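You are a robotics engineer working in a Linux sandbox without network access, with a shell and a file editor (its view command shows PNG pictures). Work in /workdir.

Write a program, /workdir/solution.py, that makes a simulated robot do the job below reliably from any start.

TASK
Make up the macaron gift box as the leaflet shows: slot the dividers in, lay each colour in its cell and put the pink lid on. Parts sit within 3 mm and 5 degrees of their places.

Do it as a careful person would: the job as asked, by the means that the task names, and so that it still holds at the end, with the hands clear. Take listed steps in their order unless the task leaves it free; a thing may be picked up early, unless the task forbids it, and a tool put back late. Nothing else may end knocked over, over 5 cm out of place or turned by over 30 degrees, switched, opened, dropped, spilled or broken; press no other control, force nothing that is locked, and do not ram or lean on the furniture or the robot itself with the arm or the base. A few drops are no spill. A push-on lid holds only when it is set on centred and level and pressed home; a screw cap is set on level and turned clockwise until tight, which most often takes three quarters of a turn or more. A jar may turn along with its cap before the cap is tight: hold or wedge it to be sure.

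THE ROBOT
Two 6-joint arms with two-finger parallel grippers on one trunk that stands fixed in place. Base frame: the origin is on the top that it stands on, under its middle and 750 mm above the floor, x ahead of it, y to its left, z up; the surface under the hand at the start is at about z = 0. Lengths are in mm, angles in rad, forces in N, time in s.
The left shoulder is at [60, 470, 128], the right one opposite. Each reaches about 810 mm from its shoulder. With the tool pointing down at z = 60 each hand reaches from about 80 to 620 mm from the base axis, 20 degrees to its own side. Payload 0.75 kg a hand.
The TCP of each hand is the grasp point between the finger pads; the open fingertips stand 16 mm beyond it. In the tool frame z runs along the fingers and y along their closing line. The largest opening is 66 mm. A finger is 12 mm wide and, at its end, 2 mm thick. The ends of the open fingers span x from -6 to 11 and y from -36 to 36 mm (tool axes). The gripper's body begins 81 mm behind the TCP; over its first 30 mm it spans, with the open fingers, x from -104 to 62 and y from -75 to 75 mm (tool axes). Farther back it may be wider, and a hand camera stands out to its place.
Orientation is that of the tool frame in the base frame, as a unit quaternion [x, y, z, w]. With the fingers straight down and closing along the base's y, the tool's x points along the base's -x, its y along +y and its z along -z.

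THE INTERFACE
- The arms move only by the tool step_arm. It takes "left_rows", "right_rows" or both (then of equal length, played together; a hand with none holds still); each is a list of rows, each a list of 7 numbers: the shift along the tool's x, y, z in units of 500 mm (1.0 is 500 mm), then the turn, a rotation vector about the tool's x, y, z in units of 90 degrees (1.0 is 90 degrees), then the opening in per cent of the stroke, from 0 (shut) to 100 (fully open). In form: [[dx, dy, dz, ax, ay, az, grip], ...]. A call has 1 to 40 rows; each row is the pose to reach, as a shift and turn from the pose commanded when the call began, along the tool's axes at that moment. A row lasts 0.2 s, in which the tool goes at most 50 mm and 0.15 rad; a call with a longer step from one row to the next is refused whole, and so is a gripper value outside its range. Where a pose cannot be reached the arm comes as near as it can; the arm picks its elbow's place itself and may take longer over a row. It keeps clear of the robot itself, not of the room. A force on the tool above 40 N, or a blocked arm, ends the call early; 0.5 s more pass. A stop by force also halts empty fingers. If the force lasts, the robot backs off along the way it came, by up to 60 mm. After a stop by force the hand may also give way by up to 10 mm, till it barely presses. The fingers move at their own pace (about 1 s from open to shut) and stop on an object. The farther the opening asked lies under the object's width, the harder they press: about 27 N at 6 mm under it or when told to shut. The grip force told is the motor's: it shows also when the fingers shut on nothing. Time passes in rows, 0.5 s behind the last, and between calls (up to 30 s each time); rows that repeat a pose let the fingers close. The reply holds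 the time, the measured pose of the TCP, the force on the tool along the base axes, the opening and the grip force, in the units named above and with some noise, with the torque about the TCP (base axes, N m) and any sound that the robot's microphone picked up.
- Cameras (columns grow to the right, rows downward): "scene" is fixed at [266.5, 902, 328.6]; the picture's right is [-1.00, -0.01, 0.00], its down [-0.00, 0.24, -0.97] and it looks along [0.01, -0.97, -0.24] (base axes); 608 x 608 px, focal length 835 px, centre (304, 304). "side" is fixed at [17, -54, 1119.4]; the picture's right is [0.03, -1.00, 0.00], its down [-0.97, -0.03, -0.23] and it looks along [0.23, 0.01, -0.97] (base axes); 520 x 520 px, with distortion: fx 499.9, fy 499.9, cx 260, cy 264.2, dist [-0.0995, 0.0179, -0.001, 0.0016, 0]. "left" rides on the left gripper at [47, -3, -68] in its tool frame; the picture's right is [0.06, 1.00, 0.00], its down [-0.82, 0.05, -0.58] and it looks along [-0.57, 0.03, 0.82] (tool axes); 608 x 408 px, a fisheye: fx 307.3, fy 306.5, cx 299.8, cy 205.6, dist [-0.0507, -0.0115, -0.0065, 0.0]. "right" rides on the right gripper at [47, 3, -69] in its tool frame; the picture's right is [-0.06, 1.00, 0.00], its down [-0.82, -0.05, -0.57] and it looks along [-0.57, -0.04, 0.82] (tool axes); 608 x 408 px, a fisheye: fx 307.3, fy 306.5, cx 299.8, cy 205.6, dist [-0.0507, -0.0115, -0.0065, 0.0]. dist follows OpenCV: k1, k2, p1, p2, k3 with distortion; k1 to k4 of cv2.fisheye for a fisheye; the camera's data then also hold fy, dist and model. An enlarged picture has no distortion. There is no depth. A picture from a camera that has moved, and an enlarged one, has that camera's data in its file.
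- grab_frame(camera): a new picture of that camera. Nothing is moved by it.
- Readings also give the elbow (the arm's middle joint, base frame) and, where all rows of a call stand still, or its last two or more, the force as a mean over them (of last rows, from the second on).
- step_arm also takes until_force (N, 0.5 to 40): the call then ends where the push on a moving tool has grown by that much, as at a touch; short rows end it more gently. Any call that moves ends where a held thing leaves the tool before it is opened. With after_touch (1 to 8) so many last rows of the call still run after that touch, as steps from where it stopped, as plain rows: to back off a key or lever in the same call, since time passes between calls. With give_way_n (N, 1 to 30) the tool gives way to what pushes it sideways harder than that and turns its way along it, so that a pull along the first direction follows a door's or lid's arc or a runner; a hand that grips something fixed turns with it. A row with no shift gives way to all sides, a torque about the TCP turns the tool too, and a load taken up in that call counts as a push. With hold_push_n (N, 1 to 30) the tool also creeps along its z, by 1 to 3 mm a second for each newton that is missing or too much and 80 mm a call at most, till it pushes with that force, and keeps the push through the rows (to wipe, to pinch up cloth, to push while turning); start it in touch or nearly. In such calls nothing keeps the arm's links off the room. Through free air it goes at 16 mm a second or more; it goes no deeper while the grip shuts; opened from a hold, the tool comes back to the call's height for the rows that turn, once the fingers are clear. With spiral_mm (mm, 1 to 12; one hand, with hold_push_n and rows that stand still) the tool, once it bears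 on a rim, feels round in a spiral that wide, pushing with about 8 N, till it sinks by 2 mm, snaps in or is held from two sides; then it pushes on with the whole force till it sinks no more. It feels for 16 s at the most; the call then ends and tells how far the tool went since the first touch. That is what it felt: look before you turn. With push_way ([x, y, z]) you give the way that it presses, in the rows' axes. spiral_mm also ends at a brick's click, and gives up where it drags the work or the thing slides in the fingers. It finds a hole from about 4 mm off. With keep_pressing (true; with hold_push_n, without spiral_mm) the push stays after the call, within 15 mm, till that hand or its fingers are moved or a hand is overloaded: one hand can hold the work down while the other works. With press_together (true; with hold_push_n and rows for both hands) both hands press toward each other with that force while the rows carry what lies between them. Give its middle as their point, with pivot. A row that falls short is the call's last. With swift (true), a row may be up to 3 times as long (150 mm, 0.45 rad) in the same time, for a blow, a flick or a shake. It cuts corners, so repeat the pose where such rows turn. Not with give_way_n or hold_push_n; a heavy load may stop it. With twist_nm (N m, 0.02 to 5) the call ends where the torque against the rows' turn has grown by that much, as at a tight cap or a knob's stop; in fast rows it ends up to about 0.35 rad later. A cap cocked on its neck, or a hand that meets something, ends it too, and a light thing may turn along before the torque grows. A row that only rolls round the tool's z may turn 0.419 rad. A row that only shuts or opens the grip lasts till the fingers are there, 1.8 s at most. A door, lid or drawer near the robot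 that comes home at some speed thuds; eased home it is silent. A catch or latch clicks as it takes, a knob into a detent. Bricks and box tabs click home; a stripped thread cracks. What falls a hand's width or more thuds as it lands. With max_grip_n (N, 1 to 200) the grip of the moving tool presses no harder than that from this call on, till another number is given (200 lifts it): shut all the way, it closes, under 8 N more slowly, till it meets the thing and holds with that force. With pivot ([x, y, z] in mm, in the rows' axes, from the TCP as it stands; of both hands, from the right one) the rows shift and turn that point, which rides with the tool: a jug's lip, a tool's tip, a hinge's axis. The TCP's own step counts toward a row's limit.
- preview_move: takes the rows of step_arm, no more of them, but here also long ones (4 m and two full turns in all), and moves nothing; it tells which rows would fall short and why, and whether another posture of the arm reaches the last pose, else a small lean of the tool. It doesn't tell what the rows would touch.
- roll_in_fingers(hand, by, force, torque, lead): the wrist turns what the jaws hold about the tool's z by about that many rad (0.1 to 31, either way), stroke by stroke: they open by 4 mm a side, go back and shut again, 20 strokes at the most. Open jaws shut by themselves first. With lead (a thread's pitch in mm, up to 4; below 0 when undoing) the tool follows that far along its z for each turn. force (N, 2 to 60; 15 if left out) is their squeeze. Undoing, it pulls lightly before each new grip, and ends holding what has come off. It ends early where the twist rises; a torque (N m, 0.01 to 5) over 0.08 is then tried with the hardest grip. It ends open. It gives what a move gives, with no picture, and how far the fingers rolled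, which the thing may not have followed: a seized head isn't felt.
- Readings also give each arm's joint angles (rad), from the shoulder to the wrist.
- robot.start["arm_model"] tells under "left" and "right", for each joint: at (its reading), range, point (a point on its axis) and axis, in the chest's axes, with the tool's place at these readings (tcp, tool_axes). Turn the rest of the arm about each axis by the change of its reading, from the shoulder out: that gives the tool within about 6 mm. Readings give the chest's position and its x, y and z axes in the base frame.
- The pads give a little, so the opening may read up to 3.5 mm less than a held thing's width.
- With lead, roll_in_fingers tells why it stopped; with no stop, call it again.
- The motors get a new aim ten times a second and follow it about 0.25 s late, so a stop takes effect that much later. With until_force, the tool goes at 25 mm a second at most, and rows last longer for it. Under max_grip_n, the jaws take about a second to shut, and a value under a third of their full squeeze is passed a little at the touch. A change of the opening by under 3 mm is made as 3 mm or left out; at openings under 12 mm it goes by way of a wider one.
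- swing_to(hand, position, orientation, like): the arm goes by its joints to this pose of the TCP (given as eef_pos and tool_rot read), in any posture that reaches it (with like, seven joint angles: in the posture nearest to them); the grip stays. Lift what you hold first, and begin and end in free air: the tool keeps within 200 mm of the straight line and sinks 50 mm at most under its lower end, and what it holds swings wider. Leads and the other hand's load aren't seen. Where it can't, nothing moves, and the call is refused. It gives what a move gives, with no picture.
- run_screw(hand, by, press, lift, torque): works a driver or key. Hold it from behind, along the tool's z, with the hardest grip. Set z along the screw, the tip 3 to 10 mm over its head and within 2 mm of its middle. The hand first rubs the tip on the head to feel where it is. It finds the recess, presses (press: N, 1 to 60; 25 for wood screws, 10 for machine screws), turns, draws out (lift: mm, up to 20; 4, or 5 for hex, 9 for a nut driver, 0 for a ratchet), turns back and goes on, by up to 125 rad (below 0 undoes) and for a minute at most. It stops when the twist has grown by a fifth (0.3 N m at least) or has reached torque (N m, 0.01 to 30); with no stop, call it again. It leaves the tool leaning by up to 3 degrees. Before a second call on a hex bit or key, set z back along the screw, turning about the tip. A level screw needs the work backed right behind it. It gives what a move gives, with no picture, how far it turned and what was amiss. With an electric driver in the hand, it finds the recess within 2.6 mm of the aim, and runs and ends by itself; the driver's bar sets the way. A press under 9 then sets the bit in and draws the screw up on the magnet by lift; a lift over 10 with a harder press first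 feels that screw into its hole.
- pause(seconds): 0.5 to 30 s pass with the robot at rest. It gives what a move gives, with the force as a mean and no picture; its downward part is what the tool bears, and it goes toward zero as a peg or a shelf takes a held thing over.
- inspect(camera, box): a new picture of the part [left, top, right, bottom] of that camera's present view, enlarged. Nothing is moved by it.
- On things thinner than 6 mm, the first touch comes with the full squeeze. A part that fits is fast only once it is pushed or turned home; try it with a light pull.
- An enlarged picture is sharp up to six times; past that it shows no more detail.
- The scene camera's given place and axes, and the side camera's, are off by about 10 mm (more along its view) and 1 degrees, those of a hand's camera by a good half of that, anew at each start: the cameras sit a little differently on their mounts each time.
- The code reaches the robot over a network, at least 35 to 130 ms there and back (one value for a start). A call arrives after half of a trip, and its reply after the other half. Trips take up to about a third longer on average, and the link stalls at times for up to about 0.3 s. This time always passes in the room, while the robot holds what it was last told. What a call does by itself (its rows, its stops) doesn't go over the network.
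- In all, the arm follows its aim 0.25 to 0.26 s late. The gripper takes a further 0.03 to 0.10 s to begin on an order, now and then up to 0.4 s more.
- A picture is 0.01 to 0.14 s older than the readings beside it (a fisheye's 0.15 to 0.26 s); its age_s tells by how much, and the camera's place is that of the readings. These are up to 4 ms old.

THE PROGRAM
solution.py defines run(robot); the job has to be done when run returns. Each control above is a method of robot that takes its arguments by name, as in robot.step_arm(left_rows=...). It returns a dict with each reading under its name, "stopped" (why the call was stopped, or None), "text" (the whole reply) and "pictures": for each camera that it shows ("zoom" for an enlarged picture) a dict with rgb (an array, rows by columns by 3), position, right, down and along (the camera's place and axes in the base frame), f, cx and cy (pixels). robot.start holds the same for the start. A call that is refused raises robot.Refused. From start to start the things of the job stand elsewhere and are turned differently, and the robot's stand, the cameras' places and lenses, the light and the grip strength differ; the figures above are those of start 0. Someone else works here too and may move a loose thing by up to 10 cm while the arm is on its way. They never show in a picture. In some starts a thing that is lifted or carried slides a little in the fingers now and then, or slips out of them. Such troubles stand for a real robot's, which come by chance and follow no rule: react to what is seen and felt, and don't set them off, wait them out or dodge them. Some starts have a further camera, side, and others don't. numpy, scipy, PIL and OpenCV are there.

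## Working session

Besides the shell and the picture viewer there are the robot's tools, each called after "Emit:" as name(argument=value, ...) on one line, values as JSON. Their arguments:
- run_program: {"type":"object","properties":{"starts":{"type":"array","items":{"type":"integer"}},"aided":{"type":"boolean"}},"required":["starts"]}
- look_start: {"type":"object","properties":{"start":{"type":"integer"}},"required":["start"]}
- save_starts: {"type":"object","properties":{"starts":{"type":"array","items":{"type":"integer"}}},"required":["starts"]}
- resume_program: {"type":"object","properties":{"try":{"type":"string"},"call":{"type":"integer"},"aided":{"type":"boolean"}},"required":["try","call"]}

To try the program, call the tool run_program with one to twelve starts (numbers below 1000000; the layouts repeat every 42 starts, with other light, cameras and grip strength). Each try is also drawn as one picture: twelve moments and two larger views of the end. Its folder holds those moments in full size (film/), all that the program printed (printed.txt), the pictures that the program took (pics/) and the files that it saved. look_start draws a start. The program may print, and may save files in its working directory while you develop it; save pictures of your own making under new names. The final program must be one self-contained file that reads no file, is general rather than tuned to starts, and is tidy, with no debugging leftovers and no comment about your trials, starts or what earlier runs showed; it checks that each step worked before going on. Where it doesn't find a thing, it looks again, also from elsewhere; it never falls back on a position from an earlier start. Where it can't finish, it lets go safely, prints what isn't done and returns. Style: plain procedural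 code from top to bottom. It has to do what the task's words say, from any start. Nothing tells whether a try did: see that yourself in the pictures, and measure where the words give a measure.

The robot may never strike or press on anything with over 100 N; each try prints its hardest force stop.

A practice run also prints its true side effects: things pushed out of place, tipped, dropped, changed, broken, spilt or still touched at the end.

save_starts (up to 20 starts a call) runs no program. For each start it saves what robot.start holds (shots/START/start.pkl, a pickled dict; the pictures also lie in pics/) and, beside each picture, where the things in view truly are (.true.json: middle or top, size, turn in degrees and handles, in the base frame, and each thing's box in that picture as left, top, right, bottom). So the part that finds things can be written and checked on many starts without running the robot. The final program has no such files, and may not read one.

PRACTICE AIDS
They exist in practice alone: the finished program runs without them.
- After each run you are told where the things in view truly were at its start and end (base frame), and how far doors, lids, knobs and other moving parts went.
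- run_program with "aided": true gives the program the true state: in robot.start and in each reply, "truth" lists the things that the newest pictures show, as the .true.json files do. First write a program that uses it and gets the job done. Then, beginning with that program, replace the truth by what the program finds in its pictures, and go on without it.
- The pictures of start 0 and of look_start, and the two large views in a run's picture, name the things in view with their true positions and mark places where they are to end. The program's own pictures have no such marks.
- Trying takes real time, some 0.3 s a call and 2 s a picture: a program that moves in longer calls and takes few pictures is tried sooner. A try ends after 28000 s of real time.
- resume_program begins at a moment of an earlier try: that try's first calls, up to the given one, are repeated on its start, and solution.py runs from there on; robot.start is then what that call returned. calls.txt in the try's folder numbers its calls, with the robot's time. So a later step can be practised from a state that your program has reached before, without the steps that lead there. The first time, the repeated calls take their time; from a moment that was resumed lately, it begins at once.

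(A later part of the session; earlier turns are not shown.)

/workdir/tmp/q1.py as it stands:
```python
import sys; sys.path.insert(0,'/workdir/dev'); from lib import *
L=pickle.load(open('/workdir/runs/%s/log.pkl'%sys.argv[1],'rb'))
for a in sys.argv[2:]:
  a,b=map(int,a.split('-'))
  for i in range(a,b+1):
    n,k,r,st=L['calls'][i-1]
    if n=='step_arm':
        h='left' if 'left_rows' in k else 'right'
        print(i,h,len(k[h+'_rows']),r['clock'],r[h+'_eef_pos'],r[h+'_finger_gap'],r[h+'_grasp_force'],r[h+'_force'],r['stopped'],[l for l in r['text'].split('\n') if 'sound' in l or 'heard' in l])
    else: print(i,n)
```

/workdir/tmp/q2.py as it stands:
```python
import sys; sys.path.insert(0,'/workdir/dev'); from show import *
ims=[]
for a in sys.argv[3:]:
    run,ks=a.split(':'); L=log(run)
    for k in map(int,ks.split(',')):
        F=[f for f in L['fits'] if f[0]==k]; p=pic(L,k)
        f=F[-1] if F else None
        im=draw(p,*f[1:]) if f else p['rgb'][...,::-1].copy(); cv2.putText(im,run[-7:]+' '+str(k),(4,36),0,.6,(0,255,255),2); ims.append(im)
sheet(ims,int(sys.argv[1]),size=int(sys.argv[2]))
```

```bash
cd /workdir && sed -n '/\[315\] plan/,$p' runs/024_start1/notes.txt | grep -v "watch box" | cut -c1-120; python3 tmp/q1.py 024_start1 321-328 364-373 | cut -c1-100; python3 tmp/q2.py 4 400 024_start2:76,91,122,126 024_start1:315,320,369,372
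```

```text
[315] plan right 12 3.884323843061523
[318] refine right short divider 3 0.98 [-1.59  0.03 -0.36  0.04 -0.13 -0.52]
[320] refine right short divider 3 0.98 [ 0.32 -0.69  0.11  1.07 -0.15  0.03]
[326] cut short right stopped in row 3 (right hand): the force on the tool passed its limit at 42 N (the readings are fr
[327] take short divider 3 22.6 [ 0.03 -2.74  3.52]
[330] refine right short divider 3 1.0 [-0.73  0.34  0.03  1.46 -0.1   0.04]
[335] refine left short divider 3 0.98 [ 0.41  0.19 -1.26  0.3   0.8   0.16]
[337] refine left short divider 3 1.0 [ 0.26 -0.66  0.05  0.11 -0.    0.37]
[339] refine left short divider 3 0.98 [-0.13  0.33  0.02 -0.05 -0.   -0.04]
[348] take short divider 3 1.0 [ 0.52 -0.55  0.24]
[361] refine left box 0.99 [-0.65  0.24  0.08 -0.1   0.    0.02]
[362] refine right short divider 3 0.99 [-0.68 -0.25 -0.92 -0.01  2.89  0.17]
[364] refine left box 0.98 [ 0.43  0.14  0.12 -0.   -0.05  0.04]
[365] refine right short divider 3 0.99 [-0.17 -0.23  0.26  0.    0.01  0.16]
[366] carry [ 1.15  0.73 -0.74  0.1  -0.1   0.1 ] 1.0
[367] carry [ 4.13  2.31  3.9   0.08 -1.16  0.2 ] 1.0
[368] refine left box 0.99 [-1.84  3.03 -0.31 -0.1   0.08 -1.06]
[369] refine right short divider 3 0.99 [ 0.14 -0.21 -0.39  0.12 -0.17  0.4 ]
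[370] carry [ 4.24  0.99  4.9   0.44 -0.86 -0.06] 1.0
[371] refine left box 0.98 [ 0.11  0.17  0.23  0.14 -0.05 -0.11]
[372] refine right short divider 3 0.96 [-0.11 -0.07  0.15 -0.1  -0.11 -0.25]
[373] carry [ 4.25  0.68  4.57  0.13 -1.11 -0.12] 1.0
[373] again [19.64 21.51]
[376] refine left box 0.98 [-0.23  0.65 -0.01 -0.02 -0.   -0.11]
[377] refine right short divider 3 1.0 [-0.03 -0.14  0.3   0.02 -0.38  0.09]
[378] carry [ 1.27  0.63  0.45 -0.02 -0.06  0.08] 1.0
[379] carry [ 4.34  1.47  4.19  0.29 -0.69  0.43] 1.0
[380] refine left box 0.98 [-2.03  2.92  0.01  0.02  0.08 -0.86]
[381] refine right short divider 3 0.95 [ 0.09 -0.32 -0.18  0.23 -0.12  0.8 ]
[382] carry [ 4.12 -0.09  4.96  0.41 -0.64  0.2 ] 1.0
[383] refine left box 0.98 [ 0.07 -0.07 -0.11 -0.02  0.07 -0.03]
[384] refine right short divider 3 0.96 [-0.09  0.12  0.11  0.15  0.05 -0.04]
[385] carry [ 4.11  0.33  4.04  0.07 -0.85 -0.06] 1.0
[385] again [19.32 20.76]
[388] refine left box 0.98 [ 0.08  0.15  0.17  0.02 -0.18  0.04]
[389] refine right short divider 3 0.99 [ 0.1  -0.16  0.27 -0.01 -0.45  0.08]
[390] carry [ 1.43 -1.22 -1.   -0.3  -0.22 -0.21] 1.0
[391] carry [ 5.35  1.06  3.58  0.31 -0.99  0.29] 1.0
[392] refine left box 0.98 [-2.67  1.97 -0.22 -0.07  0.08 -0.72]
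[393] refine right short divider 3 0.99 [ 0.13 -0.24 -0.06  0.35 -0.12  0.66]
[394] carry [ 4.9   0.48  4.69  0.06 -1.05  0.02] 1.0
[395] refine left box 0.98 [-0.04 -0.35  0.13  0.01 -0.02  0.15]
[396] refine right short divider 3 0.98 [ 0.06  0.    0.13  0.05 -0.1   0.06]
[397] carry [ 4.34  0.46  3.22  0.33 -0.9   0.25] 0.9
[397] again [18.46 19.98]
[400] refine left box 0.98 [ 0.38  0.14  0.02 -0.07  0.    0.09]
[401] refine right short divider 3 0.98 [ 0.06 -0.16  0.55 -0.02 -1.32  0.08]
[402] carry [-0.1  -0.08 -1.22 -0.02 -0.24 -0.02] 0.8
[403] carry [ 1.9  -0.08  0.39  0.03 -0.24  0.25] 0.8
[404] refine left box 0.97 [-4.6   2.72 -0.04  0.05  0.01  0.16]
[405] refine right short divider 3 0.9 [ 0.17 -0.42 -0.27  0.07 -0.13  0.68]
[406] carry [ 2.31 -0.18  1.52  0.01 -0.6  -0.09] 0.8
[407] refine right short divider 3 0.53 [-1.59 -0.01  0.5   0.03  0.13  0.14]
[412] refine right short divider 3 0.72 [ 0.49 -0.03 -0.34 -0.04  0.79  0.01]
[412] left at [ 0.44 -0.11]
[418] cpu 118
321 right 3 652.5 [225.4, -329.0, 37.3] 30.9 0.2 [0.0, 0.1, 0.8] None []
322 right 2 653.6 [225.8, -328.9, 38.5] 30.9 0.0 [-0.9, 0.0, -1.4] None []
323 right 2 654.6 [226.6, -329.4, 36.3] 30.9 0.0 [-3.2, -1.0, 0.1] None []
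324 right 2 655.7 [227.2, -329.4, 37.9] 30.9 0.0 [2.2, -0.2, -1.6] None []
325 right 5 657.4 [227.7, -329.0, 32.8] 31.9 2.4 [-4.9, -5.8, 27.1] None []
326 right 3 661.1 [224.4, -329.5, 32.7] 22.8 5.9 [-1.1, 0.0, 5.7] stopped in row 3 (right hand): the
327 right 1 661.9 [224.4, -329.5, 32.7] 22.6 5.9 [-0.6, -1.1, 1.9] None []
328 right 7 664.0 [224.9, -328.4, 54.6] 22.6 5.2 [-0.4, -0.2, -2.1] None []
364 grab_frame
365 inspect
366 left 5 749.2 [172.6, 13.7, 52.0] 1.0 33.1 [0.0, -0.8, 1.6] None []
367 left 8 751.5 [169.6, 15.0, 52.5] 1.0 32.9 [0.6, 3.8, 3.3] None []
368 grab_frame
369 inspect
370 left 3 753.6 [171.8, 14.5, 53.4] 1.0 33.7 [-0.9, 3.7, 3.3] None []
371 grab_frame
372 inspect
373 left 3 755.6 [171.7, 14.6, 53.1] 1.0 33.4 [0.0, 0.0, 5.0] None []
```

View /workdir/tmp/a.png

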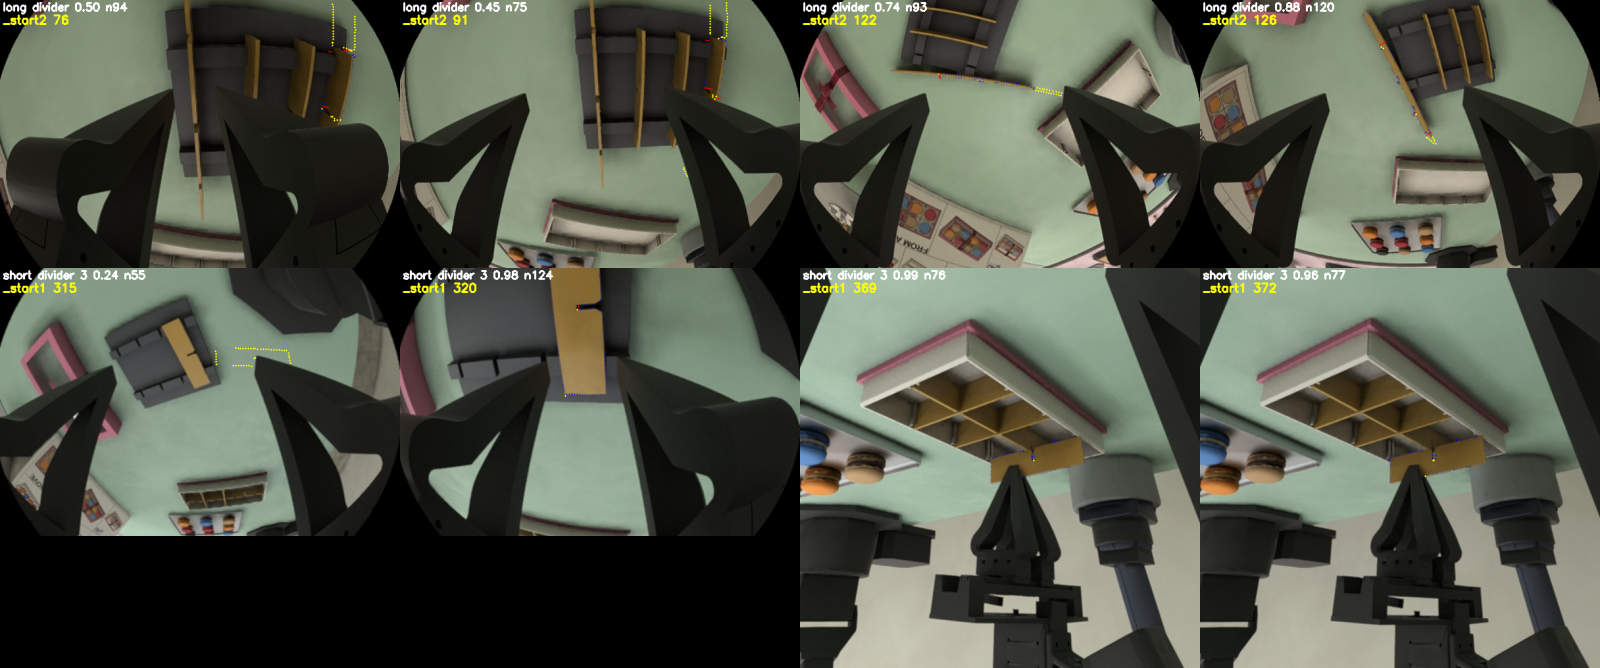

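```bash
cd /workdir && wc -l src/*.py && cat src/a_geometry.py src/b_models.py
```

```text
   97 src/a_geometry.py
  117 src/b_models.py
  236 src/c_vision.py
  273 src/d_arms.py
  330 src/e_finding.py
  583 src/f_handling.py
   80 src/z_run.py
 1716 total
"""Makes up the macaron gift box: first the dividers, then the macarons, then the lid.

The hand cameras find the things by fitting solid models to the colour edges in their pictures,
and the same fits calibrate the arms. The right hand sets the dividers and the lid while the left
camera watches from the side. The left hand lays the macarons.

Lengths are in mm and angles in rad. A pose is a 4 x 4 matrix. The pose of a thing is that of the
middle of its foot, with x along its long side and z up.
"""
import cv2
import numpy as np
from scipy.optimize import least_squares
from scipy.spatial import ConvexHull
from scipy.spatial.transform import Rotation

HANDS = ('left', 'right')
TABLE, OTHER, SLATE, CARD, PINK, WINE, GOLD, BLUE, BEIGE, RED, ORANGE, FINGER = range(12)

# The leaflet's plan: the middle of each cell in the box, and the colour that goes there.
PLAN = {(-75, 25): BLUE, (-25, 25): BEIGE, (25, 25): RED, (75, 25): ORANGE,
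        (-75, -25): RED, (-25, -25): ORANGE, (25, -25): BLUE, (75, -25): BEIGE}
COLOUR_NAMES = {BLUE: 'blue', BEIGE: 'beige', RED: 'red', ORANGE: 'orange'}
FLOOR, RIM, PLINTH = 4, 26, 5.5
DIVIDER_HEIGHT, MACARON_HEIGHT, LID_HEIGHT = 23, 26, 31
FULL_GAP = 66
FINGERTIP = (3, 0, 16)
PLAY = np.array([5, 11, 7.8, 1.5, 1.6, 5.1]) / 1000

# Each material's chroma (log R/G, log B/G) against the table: two ends of a line and a tolerance.
TINTS = {TABLE: ((-0.03, -0.05), (0.02, 0.02), 0.06), SLATE: ((0.04, 0.09), (0.15, 0.2), 0.07),
         CARD: ((0.14, 0.0), (0.21, 0.12), 0.07), PINK: ((0.42, 0.1), (0.75, 0.3), 0.13),
         WINE: ((0.55, 0.12), (1.3, 0.36), 0.17), GOLD: ((0.28, -0.25), (0.5, -1.2), 0.13),
         BLUE: ((-0.15, 0.4), (-0.45, 0.65), 0.12), BEIGE: ((0.3, -0.14), (0.42, -0.33), 0.08),
         RED: ((0.95, 0.15), (1.6, 0.3), 0.16), ORANGE: ((0.52, -0.55), (0.85, -1.1), 0.13)}

arms = {}
things = {}
room = {}
sightings = []


def require(condition, trouble):
    """Ends the present attempt at a step unless a condition holds."""
    if not condition:
        raise RuntimeError(trouble)


# ---------------------------------------------------------------- poses

def frame(position=(0, 0, 0), turn=(0, 0, 0)):
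    pose = np.eye(4)
    pose[:3, :3] = cv2.Rodrigues(np.array(turn, float))[0]
    pose[:3, 3] = position
    return pose


def inverse(pose):
    back = np.eye(4)
    back[:3, :3] = pose[:3, :3].T
    back[:3, 3] = -pose[:3, :3].T @ pose[:3, 3]
    return back


def apply(pose, points):
    return np.asarray(points, float) @ pose[:3, :3].T + pose[:3, 3]


def twist(pose):
    """The shift and the rotation vector of a pose, as six numbers."""
    return np.r_[pose[:3, 3], Rotation.from_matrix(pose[:3, :3]).as_rotvec()]


def difference(pose, target):
    """The shift and the turn, in base axes, that take a pose to a target."""
    return np.r_[target[:3, 3] - pose[:3, 3], twist(target @ inverse(pose))[3:]]


def wrap(angle):
    return (angle + np.pi) % (2 * np.pi) - np.pi


def heading_of(pose):
    return np.arctan2(pose[1, 0], pose[0, 0])


def upright(position, heading):
    return frame(position, (0, 0, heading))


def raised(pose, height):
    return frame((0, 0, height)) @ pose


def pointing(position, heading, lean=0):
    """The tool pose with the fingertips at a position and the camera facing along a heading."""
    return upright(position, heading) @ frame(turn=(0, np.pi - lean, 0)) @ inverse(frame(FINGERTIP))


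# ---------------------------------------------------------------- solid models

def solid(corners, material, outlined=True):
    """A convex solid. The edges of an outlined one are looked for in the pictures."""
    corners = np.array(corners, float)
    hull = ConvexHull(corners)
    edges = [corners[np.intersect1d(hull.simplices[face], hull.simplices[other])]
             for face, others in enumerate(hull.neighbors) for other in others
             if outlined and other > face and hull.equations[face, :3] @ hull.equations[other, :3] < 0.9999]
    return dict(corners=corners, planes=np.unique(hull.equations.round(5), axis=0), edges=edges, material=material)


def prism(outline, axis, ends, material):
    return solid([np.insert(np.array(point, float), axis, end) for point in outline for end in ends], material)


def block(xs, ys, zs, material, outlined=True):
    return solid([(x, y, z) for x in xs for y in ys for z in zs], material, outlined)


def shape_of(solids):
    most = max(len(part['planes']) for part in solids)
    corners = np.concatenate([part['corners'] for part in solids])
    centre = (corners.min(0) + corners.max(0)) / 2
    return dict(planes=np.array([np.resize(part['planes'], (most, 4)) for part in solids], np.float32),
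                materials=np.array([part['material'] for part in solids]),
                edges=np.reshape([edge for part in solids for edge in part['edges']], (-1, 2, 3)),
                centre=centre, radius=np.linalg.norm(corners - centre, axis=1).max())


def box_shape():
    solids = [block((-101, 101), (-51, 51), (0, FLOOR), CARD, False)]
    for side in (-1, 1):
        for axis, across, along in ((0, 52, 102), (1, 102, 52)):
            wall = [(across - 3, 0), (across, 0), (across, RIM - 2.5), (across - 1.5, RIM), (across - 3, RIM)]
            solids.append(prism(np.multiply(wall, (side, 1)), axis, (1.5 - along, along - 1.5), CARD))
        solids.append(block((-105.7, 105.7), (side * 52, side * 55.7), (0, PLINTH), WINE))
        solids.append(block((side * 102, side * 105.7), (-52, 52), (0, PLINTH), WINE))
    return shape_of(solids)


def rack_shape():
    rails = [block((side * 30, side * 42), (-62, 62), (7.2, 16), SLATE) for side in (-1, 1)]
    return shape_of([block((-65, 65), (-62, 62), (0, 7.2), SLATE)] + rails)


def divider_shape(half, slots, slots_up):
    """A strip with slots that open toward one of its long edges."""
    closed, bottom, neck, mouth = (0, 11.25, 20, 23) if slots_up else (23, 11.75, 3, 0)
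    solids = [block((slot - 1.4, slot + 1.4), (-1, 1), (closed, bottom), GOLD) for slot in slots]
    bounds = [-half] + slots + [half]
    for start, end in zip(bounds, bounds[1:]):
        outline = []
        for bound, inward in ((start, 1), (end, -1)):
            inset = inward if bound in slots else 0
            outline += [(bound + 1.4 * inset, closed), (bound + 1.4 * inset, neck), (bound + 3.2 * inset, mouth)]
        solids.append(prism(outline, 1, (-1, 1), GOLD))
    return shape_of(solids)


def macaron_shape(colour):
    profile = ((13.5, 0), (18.1, 2.2), (20.2, 5.8), (20.2, 20.2), (18.1, 23.8), (13.5, 26))
    turns = np.linspace(0, 2 * np.pi, 20, endpoint=False)
    return shape_of([solid([(radius * np.cos(turn), radius * np.sin(turn), height)
                            for radius, height in profile for turn in turns], colour)])


def lid_shape():
    top = (LID_HEIGHT - 1, LID_HEIGHT)
    solids = [block((-8, 8), (-55.7, 55.7), top, WINE), block((-8, 8), (-36, 36), (LID_HEIGHT, 53), OTHER, False),
              block((-91.8, 91.8), (-41.75, 41.75), (top[0] - 0.2, top[0]), OTHER, False)]
    for side in (-1, 1):
        for end in (-1, 1):
            solids.append(block((end * 8, end * 105.7), (side * 52.7, side * 55.7), (0, LID_HEIGHT), PINK))
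            solids.append(block((end * 8, end * 105.7), (side * 41.75, side * 52.7), top, PINK))
        solids.append(block((side * 102.7, side * 105.7), (-52.7, 52.7), (0, LID_HEIGHT), PINK))
        solids.append(block((side * 91.8, side * 102.7), (-41.75, 41.75), top, PINK))
        solids.append(block((-8, 8), (side * 52.7, side * 55.7), (0, LID_HEIGHT), WINE))
    return shape_of(solids)


def finger_shape(side):
    """A finger in the tool's axes, with the face of its pad at y = 0."""
    tip = [(x, side * y, 16) for x in (-2, 8) for y in (0, 1.7)]
    neck = [(x, side * y, -16) for x in (-12.9, 14.7) for y in (2.9, 14.8)]
    knuckle = [(x, side * y, z) for x, y, z in ((-26, 7, -55), (18, 7, -55), (15, 36, -30), (18, 46, -55), (-26, 46, -55))]
    end = solid(tip + neck, FINGER)
    end['edges'] = [edge for edge in end['edges'] if edge[:, 2].max() > 0]
    return shape_of([end, solid(neck + knuckle, FINGER, False)])


def hand_shape():
    return shape_of([block((-104, 20), (-75, 75), (-200, -85), FINGER, False)])


def add_thing(name, shape, pose, on=None):
    things[name] = dict(shape=shape, pose=pose, on=on, touches=0)


def half_length(name):
    return things[name]['shape']['edges'][..., 0].max()


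def place(name, pose):
    """Notes a new pose of a thing. What is in it, on it or held by it goes along."""
    change = pose @ inverse(things[name]['pose'])
    things[name]['pose'] = frame(pose[:3, 3], twist(pose)[3:])
    for other, thing in things.items():
        if thing['on'] == name:
            place(other, change @ thing['pose'])


def family(name):
    """A thing and all that goes along with it."""
    return [name] + [member for other in things if things[other]['on'] == name for member in family(other)]
```

```bash
cd /workdir && cat src/c_vision.py
```

```text
# ---------------------------------------------------------------- cameras and colours

def camera_pose(picture):
    axes = np.transpose([picture['right'], picture['down'], picture['along']])
    return frame(picture['position'], Rotation.from_matrix(axes).as_rotvec())


def fisheye_radius(view, angle):
    return angle * np.polyval(list(view['dist'][::-1]) + [1], angle * angle)


def project(view, points):
    """The pixels of points that are given in the camera's axes."""
    x, y, z = np.atleast_2d(points).T
    if view.get('model') == 'fisheye':
        radius = np.hypot(x, y) + 1e-9
        scale = fisheye_radius(view, np.minimum(np.arctan2(radius, z), 1.45)) / radius
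    else:
        scale = 1 / np.maximum(z, 1e-3)
    return np.c_[view['f'] * x * scale + view['cx'], view.get('fy', view['f']) * y * scale + view['cy']]


def rays(view, pixels):
    x, y = ((pixels - (view['cx'], view['cy'])) / (view['f'], view.get('fy', view['f']))).T
    radius = np.hypot(x, y) + 1e-9
    if view.get('model') == 'fisheye':
        angles = np.linspace(0, 1.45, 600)
        angle = np.interp(radius, fisheye_radius(view, angles), angles)
    else:
        angle = np.arctan(radius)
    return np.c_[np.sin(angle) * x / radius, np.sin(angle) * y / radius, np.cos(angle)]


def in_picture(view, pixels):
    height, width = view['rgb'].shape[:2]
    inside = np.all((pixels > 4) & (pixels < (width - 5, height - 5)), 1)
    if view.get('model') == 'fisheye':
        inside &= np.linalg.norm(pixels - (width / 2, height / 2), axis=1) < width / 2 - 8
    return inside


def chroma(colours):
    logs = np.log(np.maximum(colours, 0) + 0.02)
    return np.stack([logs[..., 0] - logs[..., 1], logs[..., 2] - logs[..., 1]], -1)


def table_colour(pictures):
    """The table's colour in a camera: the greenest of the colours that fill much of its pictures."""
    colours = np.concatenate([cv2.GaussianBlur(picture['rgb'].astype(np.float32), (0, 0), 1)[::2, ::2].reshape(-1, 3)
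                              for picture in pictures])
    colours = colours[(colours[:, 1] > 60) & (colours.max(1) < 250)]
    tints = chroma(colours)
    counts, reds, blues = np.histogram2d(*tints.T, bins=80, range=[(-0.8, 0.8)] * 2)
    counts = cv2.GaussianBlur(counts, (0, 0), 1)
    peaks = np.argwhere((counts >= cv2.dilate(counts, np.ones((5, 5)))) & (counts > 0.2 * counts.max()))
    row, column = min(peaks, key=lambda peak: 2 * peak[0] + peak[1])
    centre = np.array([reds[row], blues[column]]) + 0.01
    for _ in range(3):
        near = np.linalg.norm(tints - centre, axis=1) < 0.05
        centre = tints[near].mean(0)
    return (np.exp([centre[0], 0, centre[1]]) * np.median(colours[near, 1])).astype(np.float32)


def likeness(colours, material):
    """How well colours, given as shares of the table's colour, suit a material: from 0 to 1."""
    light = colours[..., 1] + 0.3 * colours[..., 0]
    if material == FINGER:
        return np.clip((0.65 - light) / 0.2, 0, 1)
    if material == OTHER:
        return np.zeros(light.shape)
    start, end, tolerance = (np.array(part) for part in TINTS[material])
    tints = chroma(colours) - start
    share = np.clip(tints @ (end - start) / np.sum((end - start) ** 2), 0, 1)
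    miss = np.sum((tints - share[..., None] * (end - start)) ** 2, -1) / tolerance ** 2
    darkest = 0.25 if material in (TABLE, CARD) else 0.1
    return np.exp(-0.5 * miss) * np.clip((light - darkest) / 0.12, 0, 1)


# ---------------------------------------------------------------- fitting models to pictures

def cast(scene, directions):
    """What rays from the camera meet: its distance, material, index in the scene, and whether it faces up."""
    count = len(directions)
    depth, material = np.full(count, np.inf), np.full(count, TABLE)
    owner, lit = np.full(count, -1), np.ones(count, bool)
    for index, (shape, pose) in enumerate(scene):
        centre = apply(pose, shape['centre'])
        outside = centre @ centre - shape['radius'] ** 2
        near = np.flatnonzero(directions @ centre > (np.sqrt(outside) if outside > 0 else -np.inf))
        if not len(near):
            continue
        back, planes = inverse(pose).astype(np.float32), shape['planes']
        slope = planes[..., :3] @ (back[:3, :3] @ directions[near].T.astype(np.float32))
        slope[np.abs(slope) < 1e-7] = 1e-7
        crossing = -(planes[..., :3] @ back[:3, 3] + planes[..., 3])[..., None] / slope
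        entries = np.where(slope < 0, crossing, -np.inf)
        enter = entries.max(1)
        enter[(enter > np.where(slope > 0, crossing, np.inf).min(1)) | (enter < 0)] = np.inf
        hit = np.flatnonzero(enter.min(0) < depth[near])
        first, ray = enter[:, hit].argmin(0), near[hit]
        depth[ray], material[ray], owner[ray] = enter[first, hit], shape['materials'][first], index
        lit[ray] = planes[first, entries[first, :, hit].argmax(1), 2] > 0.9
    return depth, material, owner, lit


def pick(samples, chosen):
    return {key: values[chosen] for key, values in samples.items()}


def expected_edges(view, scene, members, edges, pose):
    """Points along the edges where the picture should change from one material to another.

    The edges belong to the first so many members of the scene and are given in the frame pose.
    """
    ways = edges[:, 1] - edges[:, 0]
    probes = edges[:, :1] + ways[:, None] * np.linspace(0, 1, 5)[:, None]
    paths = project(view, apply(pose, probes.reshape(-1, 3))).reshape(len(edges), -1, 2)
    lengths = np.minimum(np.linalg.norm(np.diff(paths, axis=1), axis=2).sum(1), 1500) + 1e-6
    marks = np.arange(2, lengths.sum(), 4.0)
    which = np.searchsorted(np.cumsum(lengths), marks)
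    points = edges[which, 1] - ways[which] * ((np.cumsum(lengths)[which] - marks) / lengths[which])[:, None]
    seen = apply(pose, points)
    pixels = project(view, seen)
    tangents = project(view, apply(pose, points + 1e-3 * ways[which])) - pixels
    normals = tangents[:, ::-1] * (-1, 1) / (np.linalg.norm(tangents, axis=1, keepdims=True) + 1e-12)
    samples = pick(dict(points=points, seen=seen, pixels=pixels, normals=normals),
                   (seen[:, 2] > 5) & in_picture(view, pixels))
    distances = np.linalg.norm(samples['seen'], axis=1)
    samples = pick(samples, cast(scene, samples['seen'] / distances[:, None])[0] > distances - 0.3)
    across = samples['pixels'][:, None] + np.array([[-2], [-0.15], [0.15], [2]]) * samples['normals'][:, None]
    _, sides, owner, lit = (part.reshape(-1, 4) for part in cast(scene, rays(view, across.reshape(-1, 2))))
    own = (owner >= 0) & (owner < members)
    plain = (sides[:, 0] == sides[:, 1]) & (sides[:, 2] == sides[:, 3])
    crease = (sides == PINK).all(1) & (lit[:, 0] == lit[:, 1]) & (lit[:, 1] != lit[:, 2]) & (lit[:, 2] == lit[:, 3])
    samples.update(sides=sides[:, 1:3], own=own[:, 1:3] & (sides[:, 1:3] != OTHER), lit=lit[:, 2])
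    return pick(samples, plain & ((sides[:, 1] != sides[:, 2]) | crease) & samples['own'].any(1))


def find_edges(view, samples, reach):
    """How far along its normal each expected edge lies in the picture, and how clear it is there."""
    steps = np.arange(-2 * reach - 9, 2 * reach + 10) / 2
    middle = np.arange(9, len(steps) - 9)
    offsets, scores = np.zeros((2, len(samples['pixels'])))
    for pair in np.unique(samples['sides'], axis=0):
        chosen = np.all(samples['sides'] == pair, 1)
        group, rows = pick(samples, chosen), np.arange(chosen.sum())
        spots = group['pixels'][:, None] + steps[:, None] * group['normals'][:, None]
        aside = group['normals'][:, None, ::-1] * (1.5, -1.5)
        colours = np.maximum(sum(cv2.remap(view['image'], (spots + way * aside).astype(np.float32), None,
                                           cv2.INTER_CUBIC) for way in (-1, 0, 1)) / 3, 0)
        flanks = [sum(colours[:, middle + way * step] for step in (3, 4, 5)) / 3 for way in (-1, 1)]
        by_light = pair[0] == pair[1] or FINGER in pair or set(pair) == {TABLE, SLATE}
        brighter = np.log((flanks[1].sum(2) + 0.1) / (flanks[0].sum(2) + 0.1))
        if by_light:
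            rising = np.where(group['lit'] if pair[0] == pair[1] else np.full(len(rows), pair[0] > pair[1]), 1, -1)
            contrast = rising[:, None] * brighter / 0.4
        else:
            contrast = np.linalg.norm(chroma(flanks[1]) - chroma(flanks[0]), axis=2)
            contrast /= 0.15 if pair.max() in (SLATE, CARD, BEIGE) else 0.3
            if pair.max() in COLOUR_NAMES:
                contrast += np.maximum(0, np.sign(pair[1] - pair[0]) * brighter) / 0.8
        suit = np.tanh(np.maximum(contrast, 0))
        for side in (0, 1):
            unlike = np.where(group['own'][:, side, None], 0, 0.6 * (1 - likeness(flanks[side], pair[1 - side])))
            suit = suit * np.sqrt(np.maximum(likeness(flanks[side], pair[side]), unlike))
        best = np.argmax(suit * (1 - 0.3 * (steps[middle] / (reach + 1)) ** 2), 1)
        if by_light:
            weights = np.outer(rising, (1, 1, 1))
        else:
            dull, vivid = (flanks[side][rows, best] for side in np.argsort(pair))
            in_shade = (pair.max() in COLOUR_NAMES) & (dull.sum(1) < 0.6 * vivid.sum(1))
            alike = np.where(in_shade, 1, np.sum(dull * vivid, 1) / (np.sum(dull * dull, 1) + 1e-6))
            weights = (vivid - alike[:, None] * dull) * np.sign(pair[1] - pair[0])
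        signal = np.einsum('nsc,nc->ns', colours, weights)
        slope = np.zeros_like(signal)
        slope[:, 2:-2] = signal[:, 3:-1] + signal[:, 4:] - signal[:, 1:-3] - signal[:, :-4]
        window = middle[best][:, None] + np.arange(-5, 6)
        peak = window[rows, slope[rows[:, None], window].argmax(1)]
        before, top, after = (slope[rows, peak + way] for way in (-1, 0, 1))
        between = (after - before) / np.maximum(2 * (2 * top - before - after), 1e-9)
        offsets[chosen], scores[chosen] = steps[peak] + 0.5 * np.clip(between, -1, 1), suit[rows, best]
    return offsets, scores


def fit(view, name, slack, start=None, along=()):
    """Moves a thing's model until its edges lie on those in the picture.

    The slack tells how far its pose may be off, along and about its own axes. Other things that hide
    parts of it can go along. Returns the pose and the share of the expected edges that were found there.
    """
    to_camera, back = inverse(view['pose']), inverse(things[name]['pose'])
    members = {other: back @ things[other]['pose'] for other in family(name) + list(along)}
    edges = np.concatenate([apply(within, things[other]['shape']['edges']) for other, within in members.items()
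                            if other == name or name != 'box'])
    around = [(thing['shape'], to_camera @ thing['pose']) for other, thing in things.items() if other not in members]
    start = to_camera @ (things[name]['pose'] if start is None else start)
    slack, change = np.array(slack, float), np.zeros(6)
    reach = int(np.clip(1.5 * slack[:3].max() * view['f'] / np.linalg.norm(start[:3, 3]), 6, 28))
    nudges = np.diag([0.01] * 3 + [1e-4] * 3)

    def along_normals(change):
        seen = apply(start @ frame(change[:3], change[3:]), found['points'])
        return np.sum(project(view, seen) * found['normals'], 1)

    for sweep in range(14):
        pose = start @ frame(change[:3], change[3:])
        scene = [(things[other]['shape'], pose @ within) for other, within in members.items()] + around
        samples = expected_edges(view, scene, len(members), edges, pose)
        offsets, scores = find_edges(view, samples, reach)
        found = pick(samples, scores > 0.4)
        if len(found['points']) < 10:
            return view['pose'] @ start, 0
        before = along_normals(change)
        goal = before + offsets[scores > 0.4]
        rough = np.maximum(1, 0.5 * view['f'] / np.linalg.norm(found['seen'], axis=1))
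        for step in range(6):
            now = along_normals(change)
            slopes = np.transpose([(along_normals(change + nudge) - now) / nudge.sum() for nudge in nudges])
            weighted = slopes.T / (np.maximum(0.25 * rough, reach / 2 * 0.7 ** step) ** 2 + (now - goal) ** 2) / 4
            change = change - np.linalg.solve(weighted @ slopes + np.diag(slack ** -2),
                                              weighted @ (now - goal) + change / slack ** 2)
        now = along_normals(change)
        moved = np.abs(now - before).max()
        if moved < 0.4 and reach == 2:
            break
        if moved < reach / 3 or sweep > 7:
            reach = max(2, reach // 2)
    share = np.sum(np.abs(now - goal) < 1.2 * rough) / max(len(scores), 25)
    TRACE(view, name, samples, scores, now - goal, share, change)  #dev
    return view['pose'] @ start @ frame(change[:3], change[3:]), share



def best_fit(*results):
    return max(results, key=lambda result: result[1])
```

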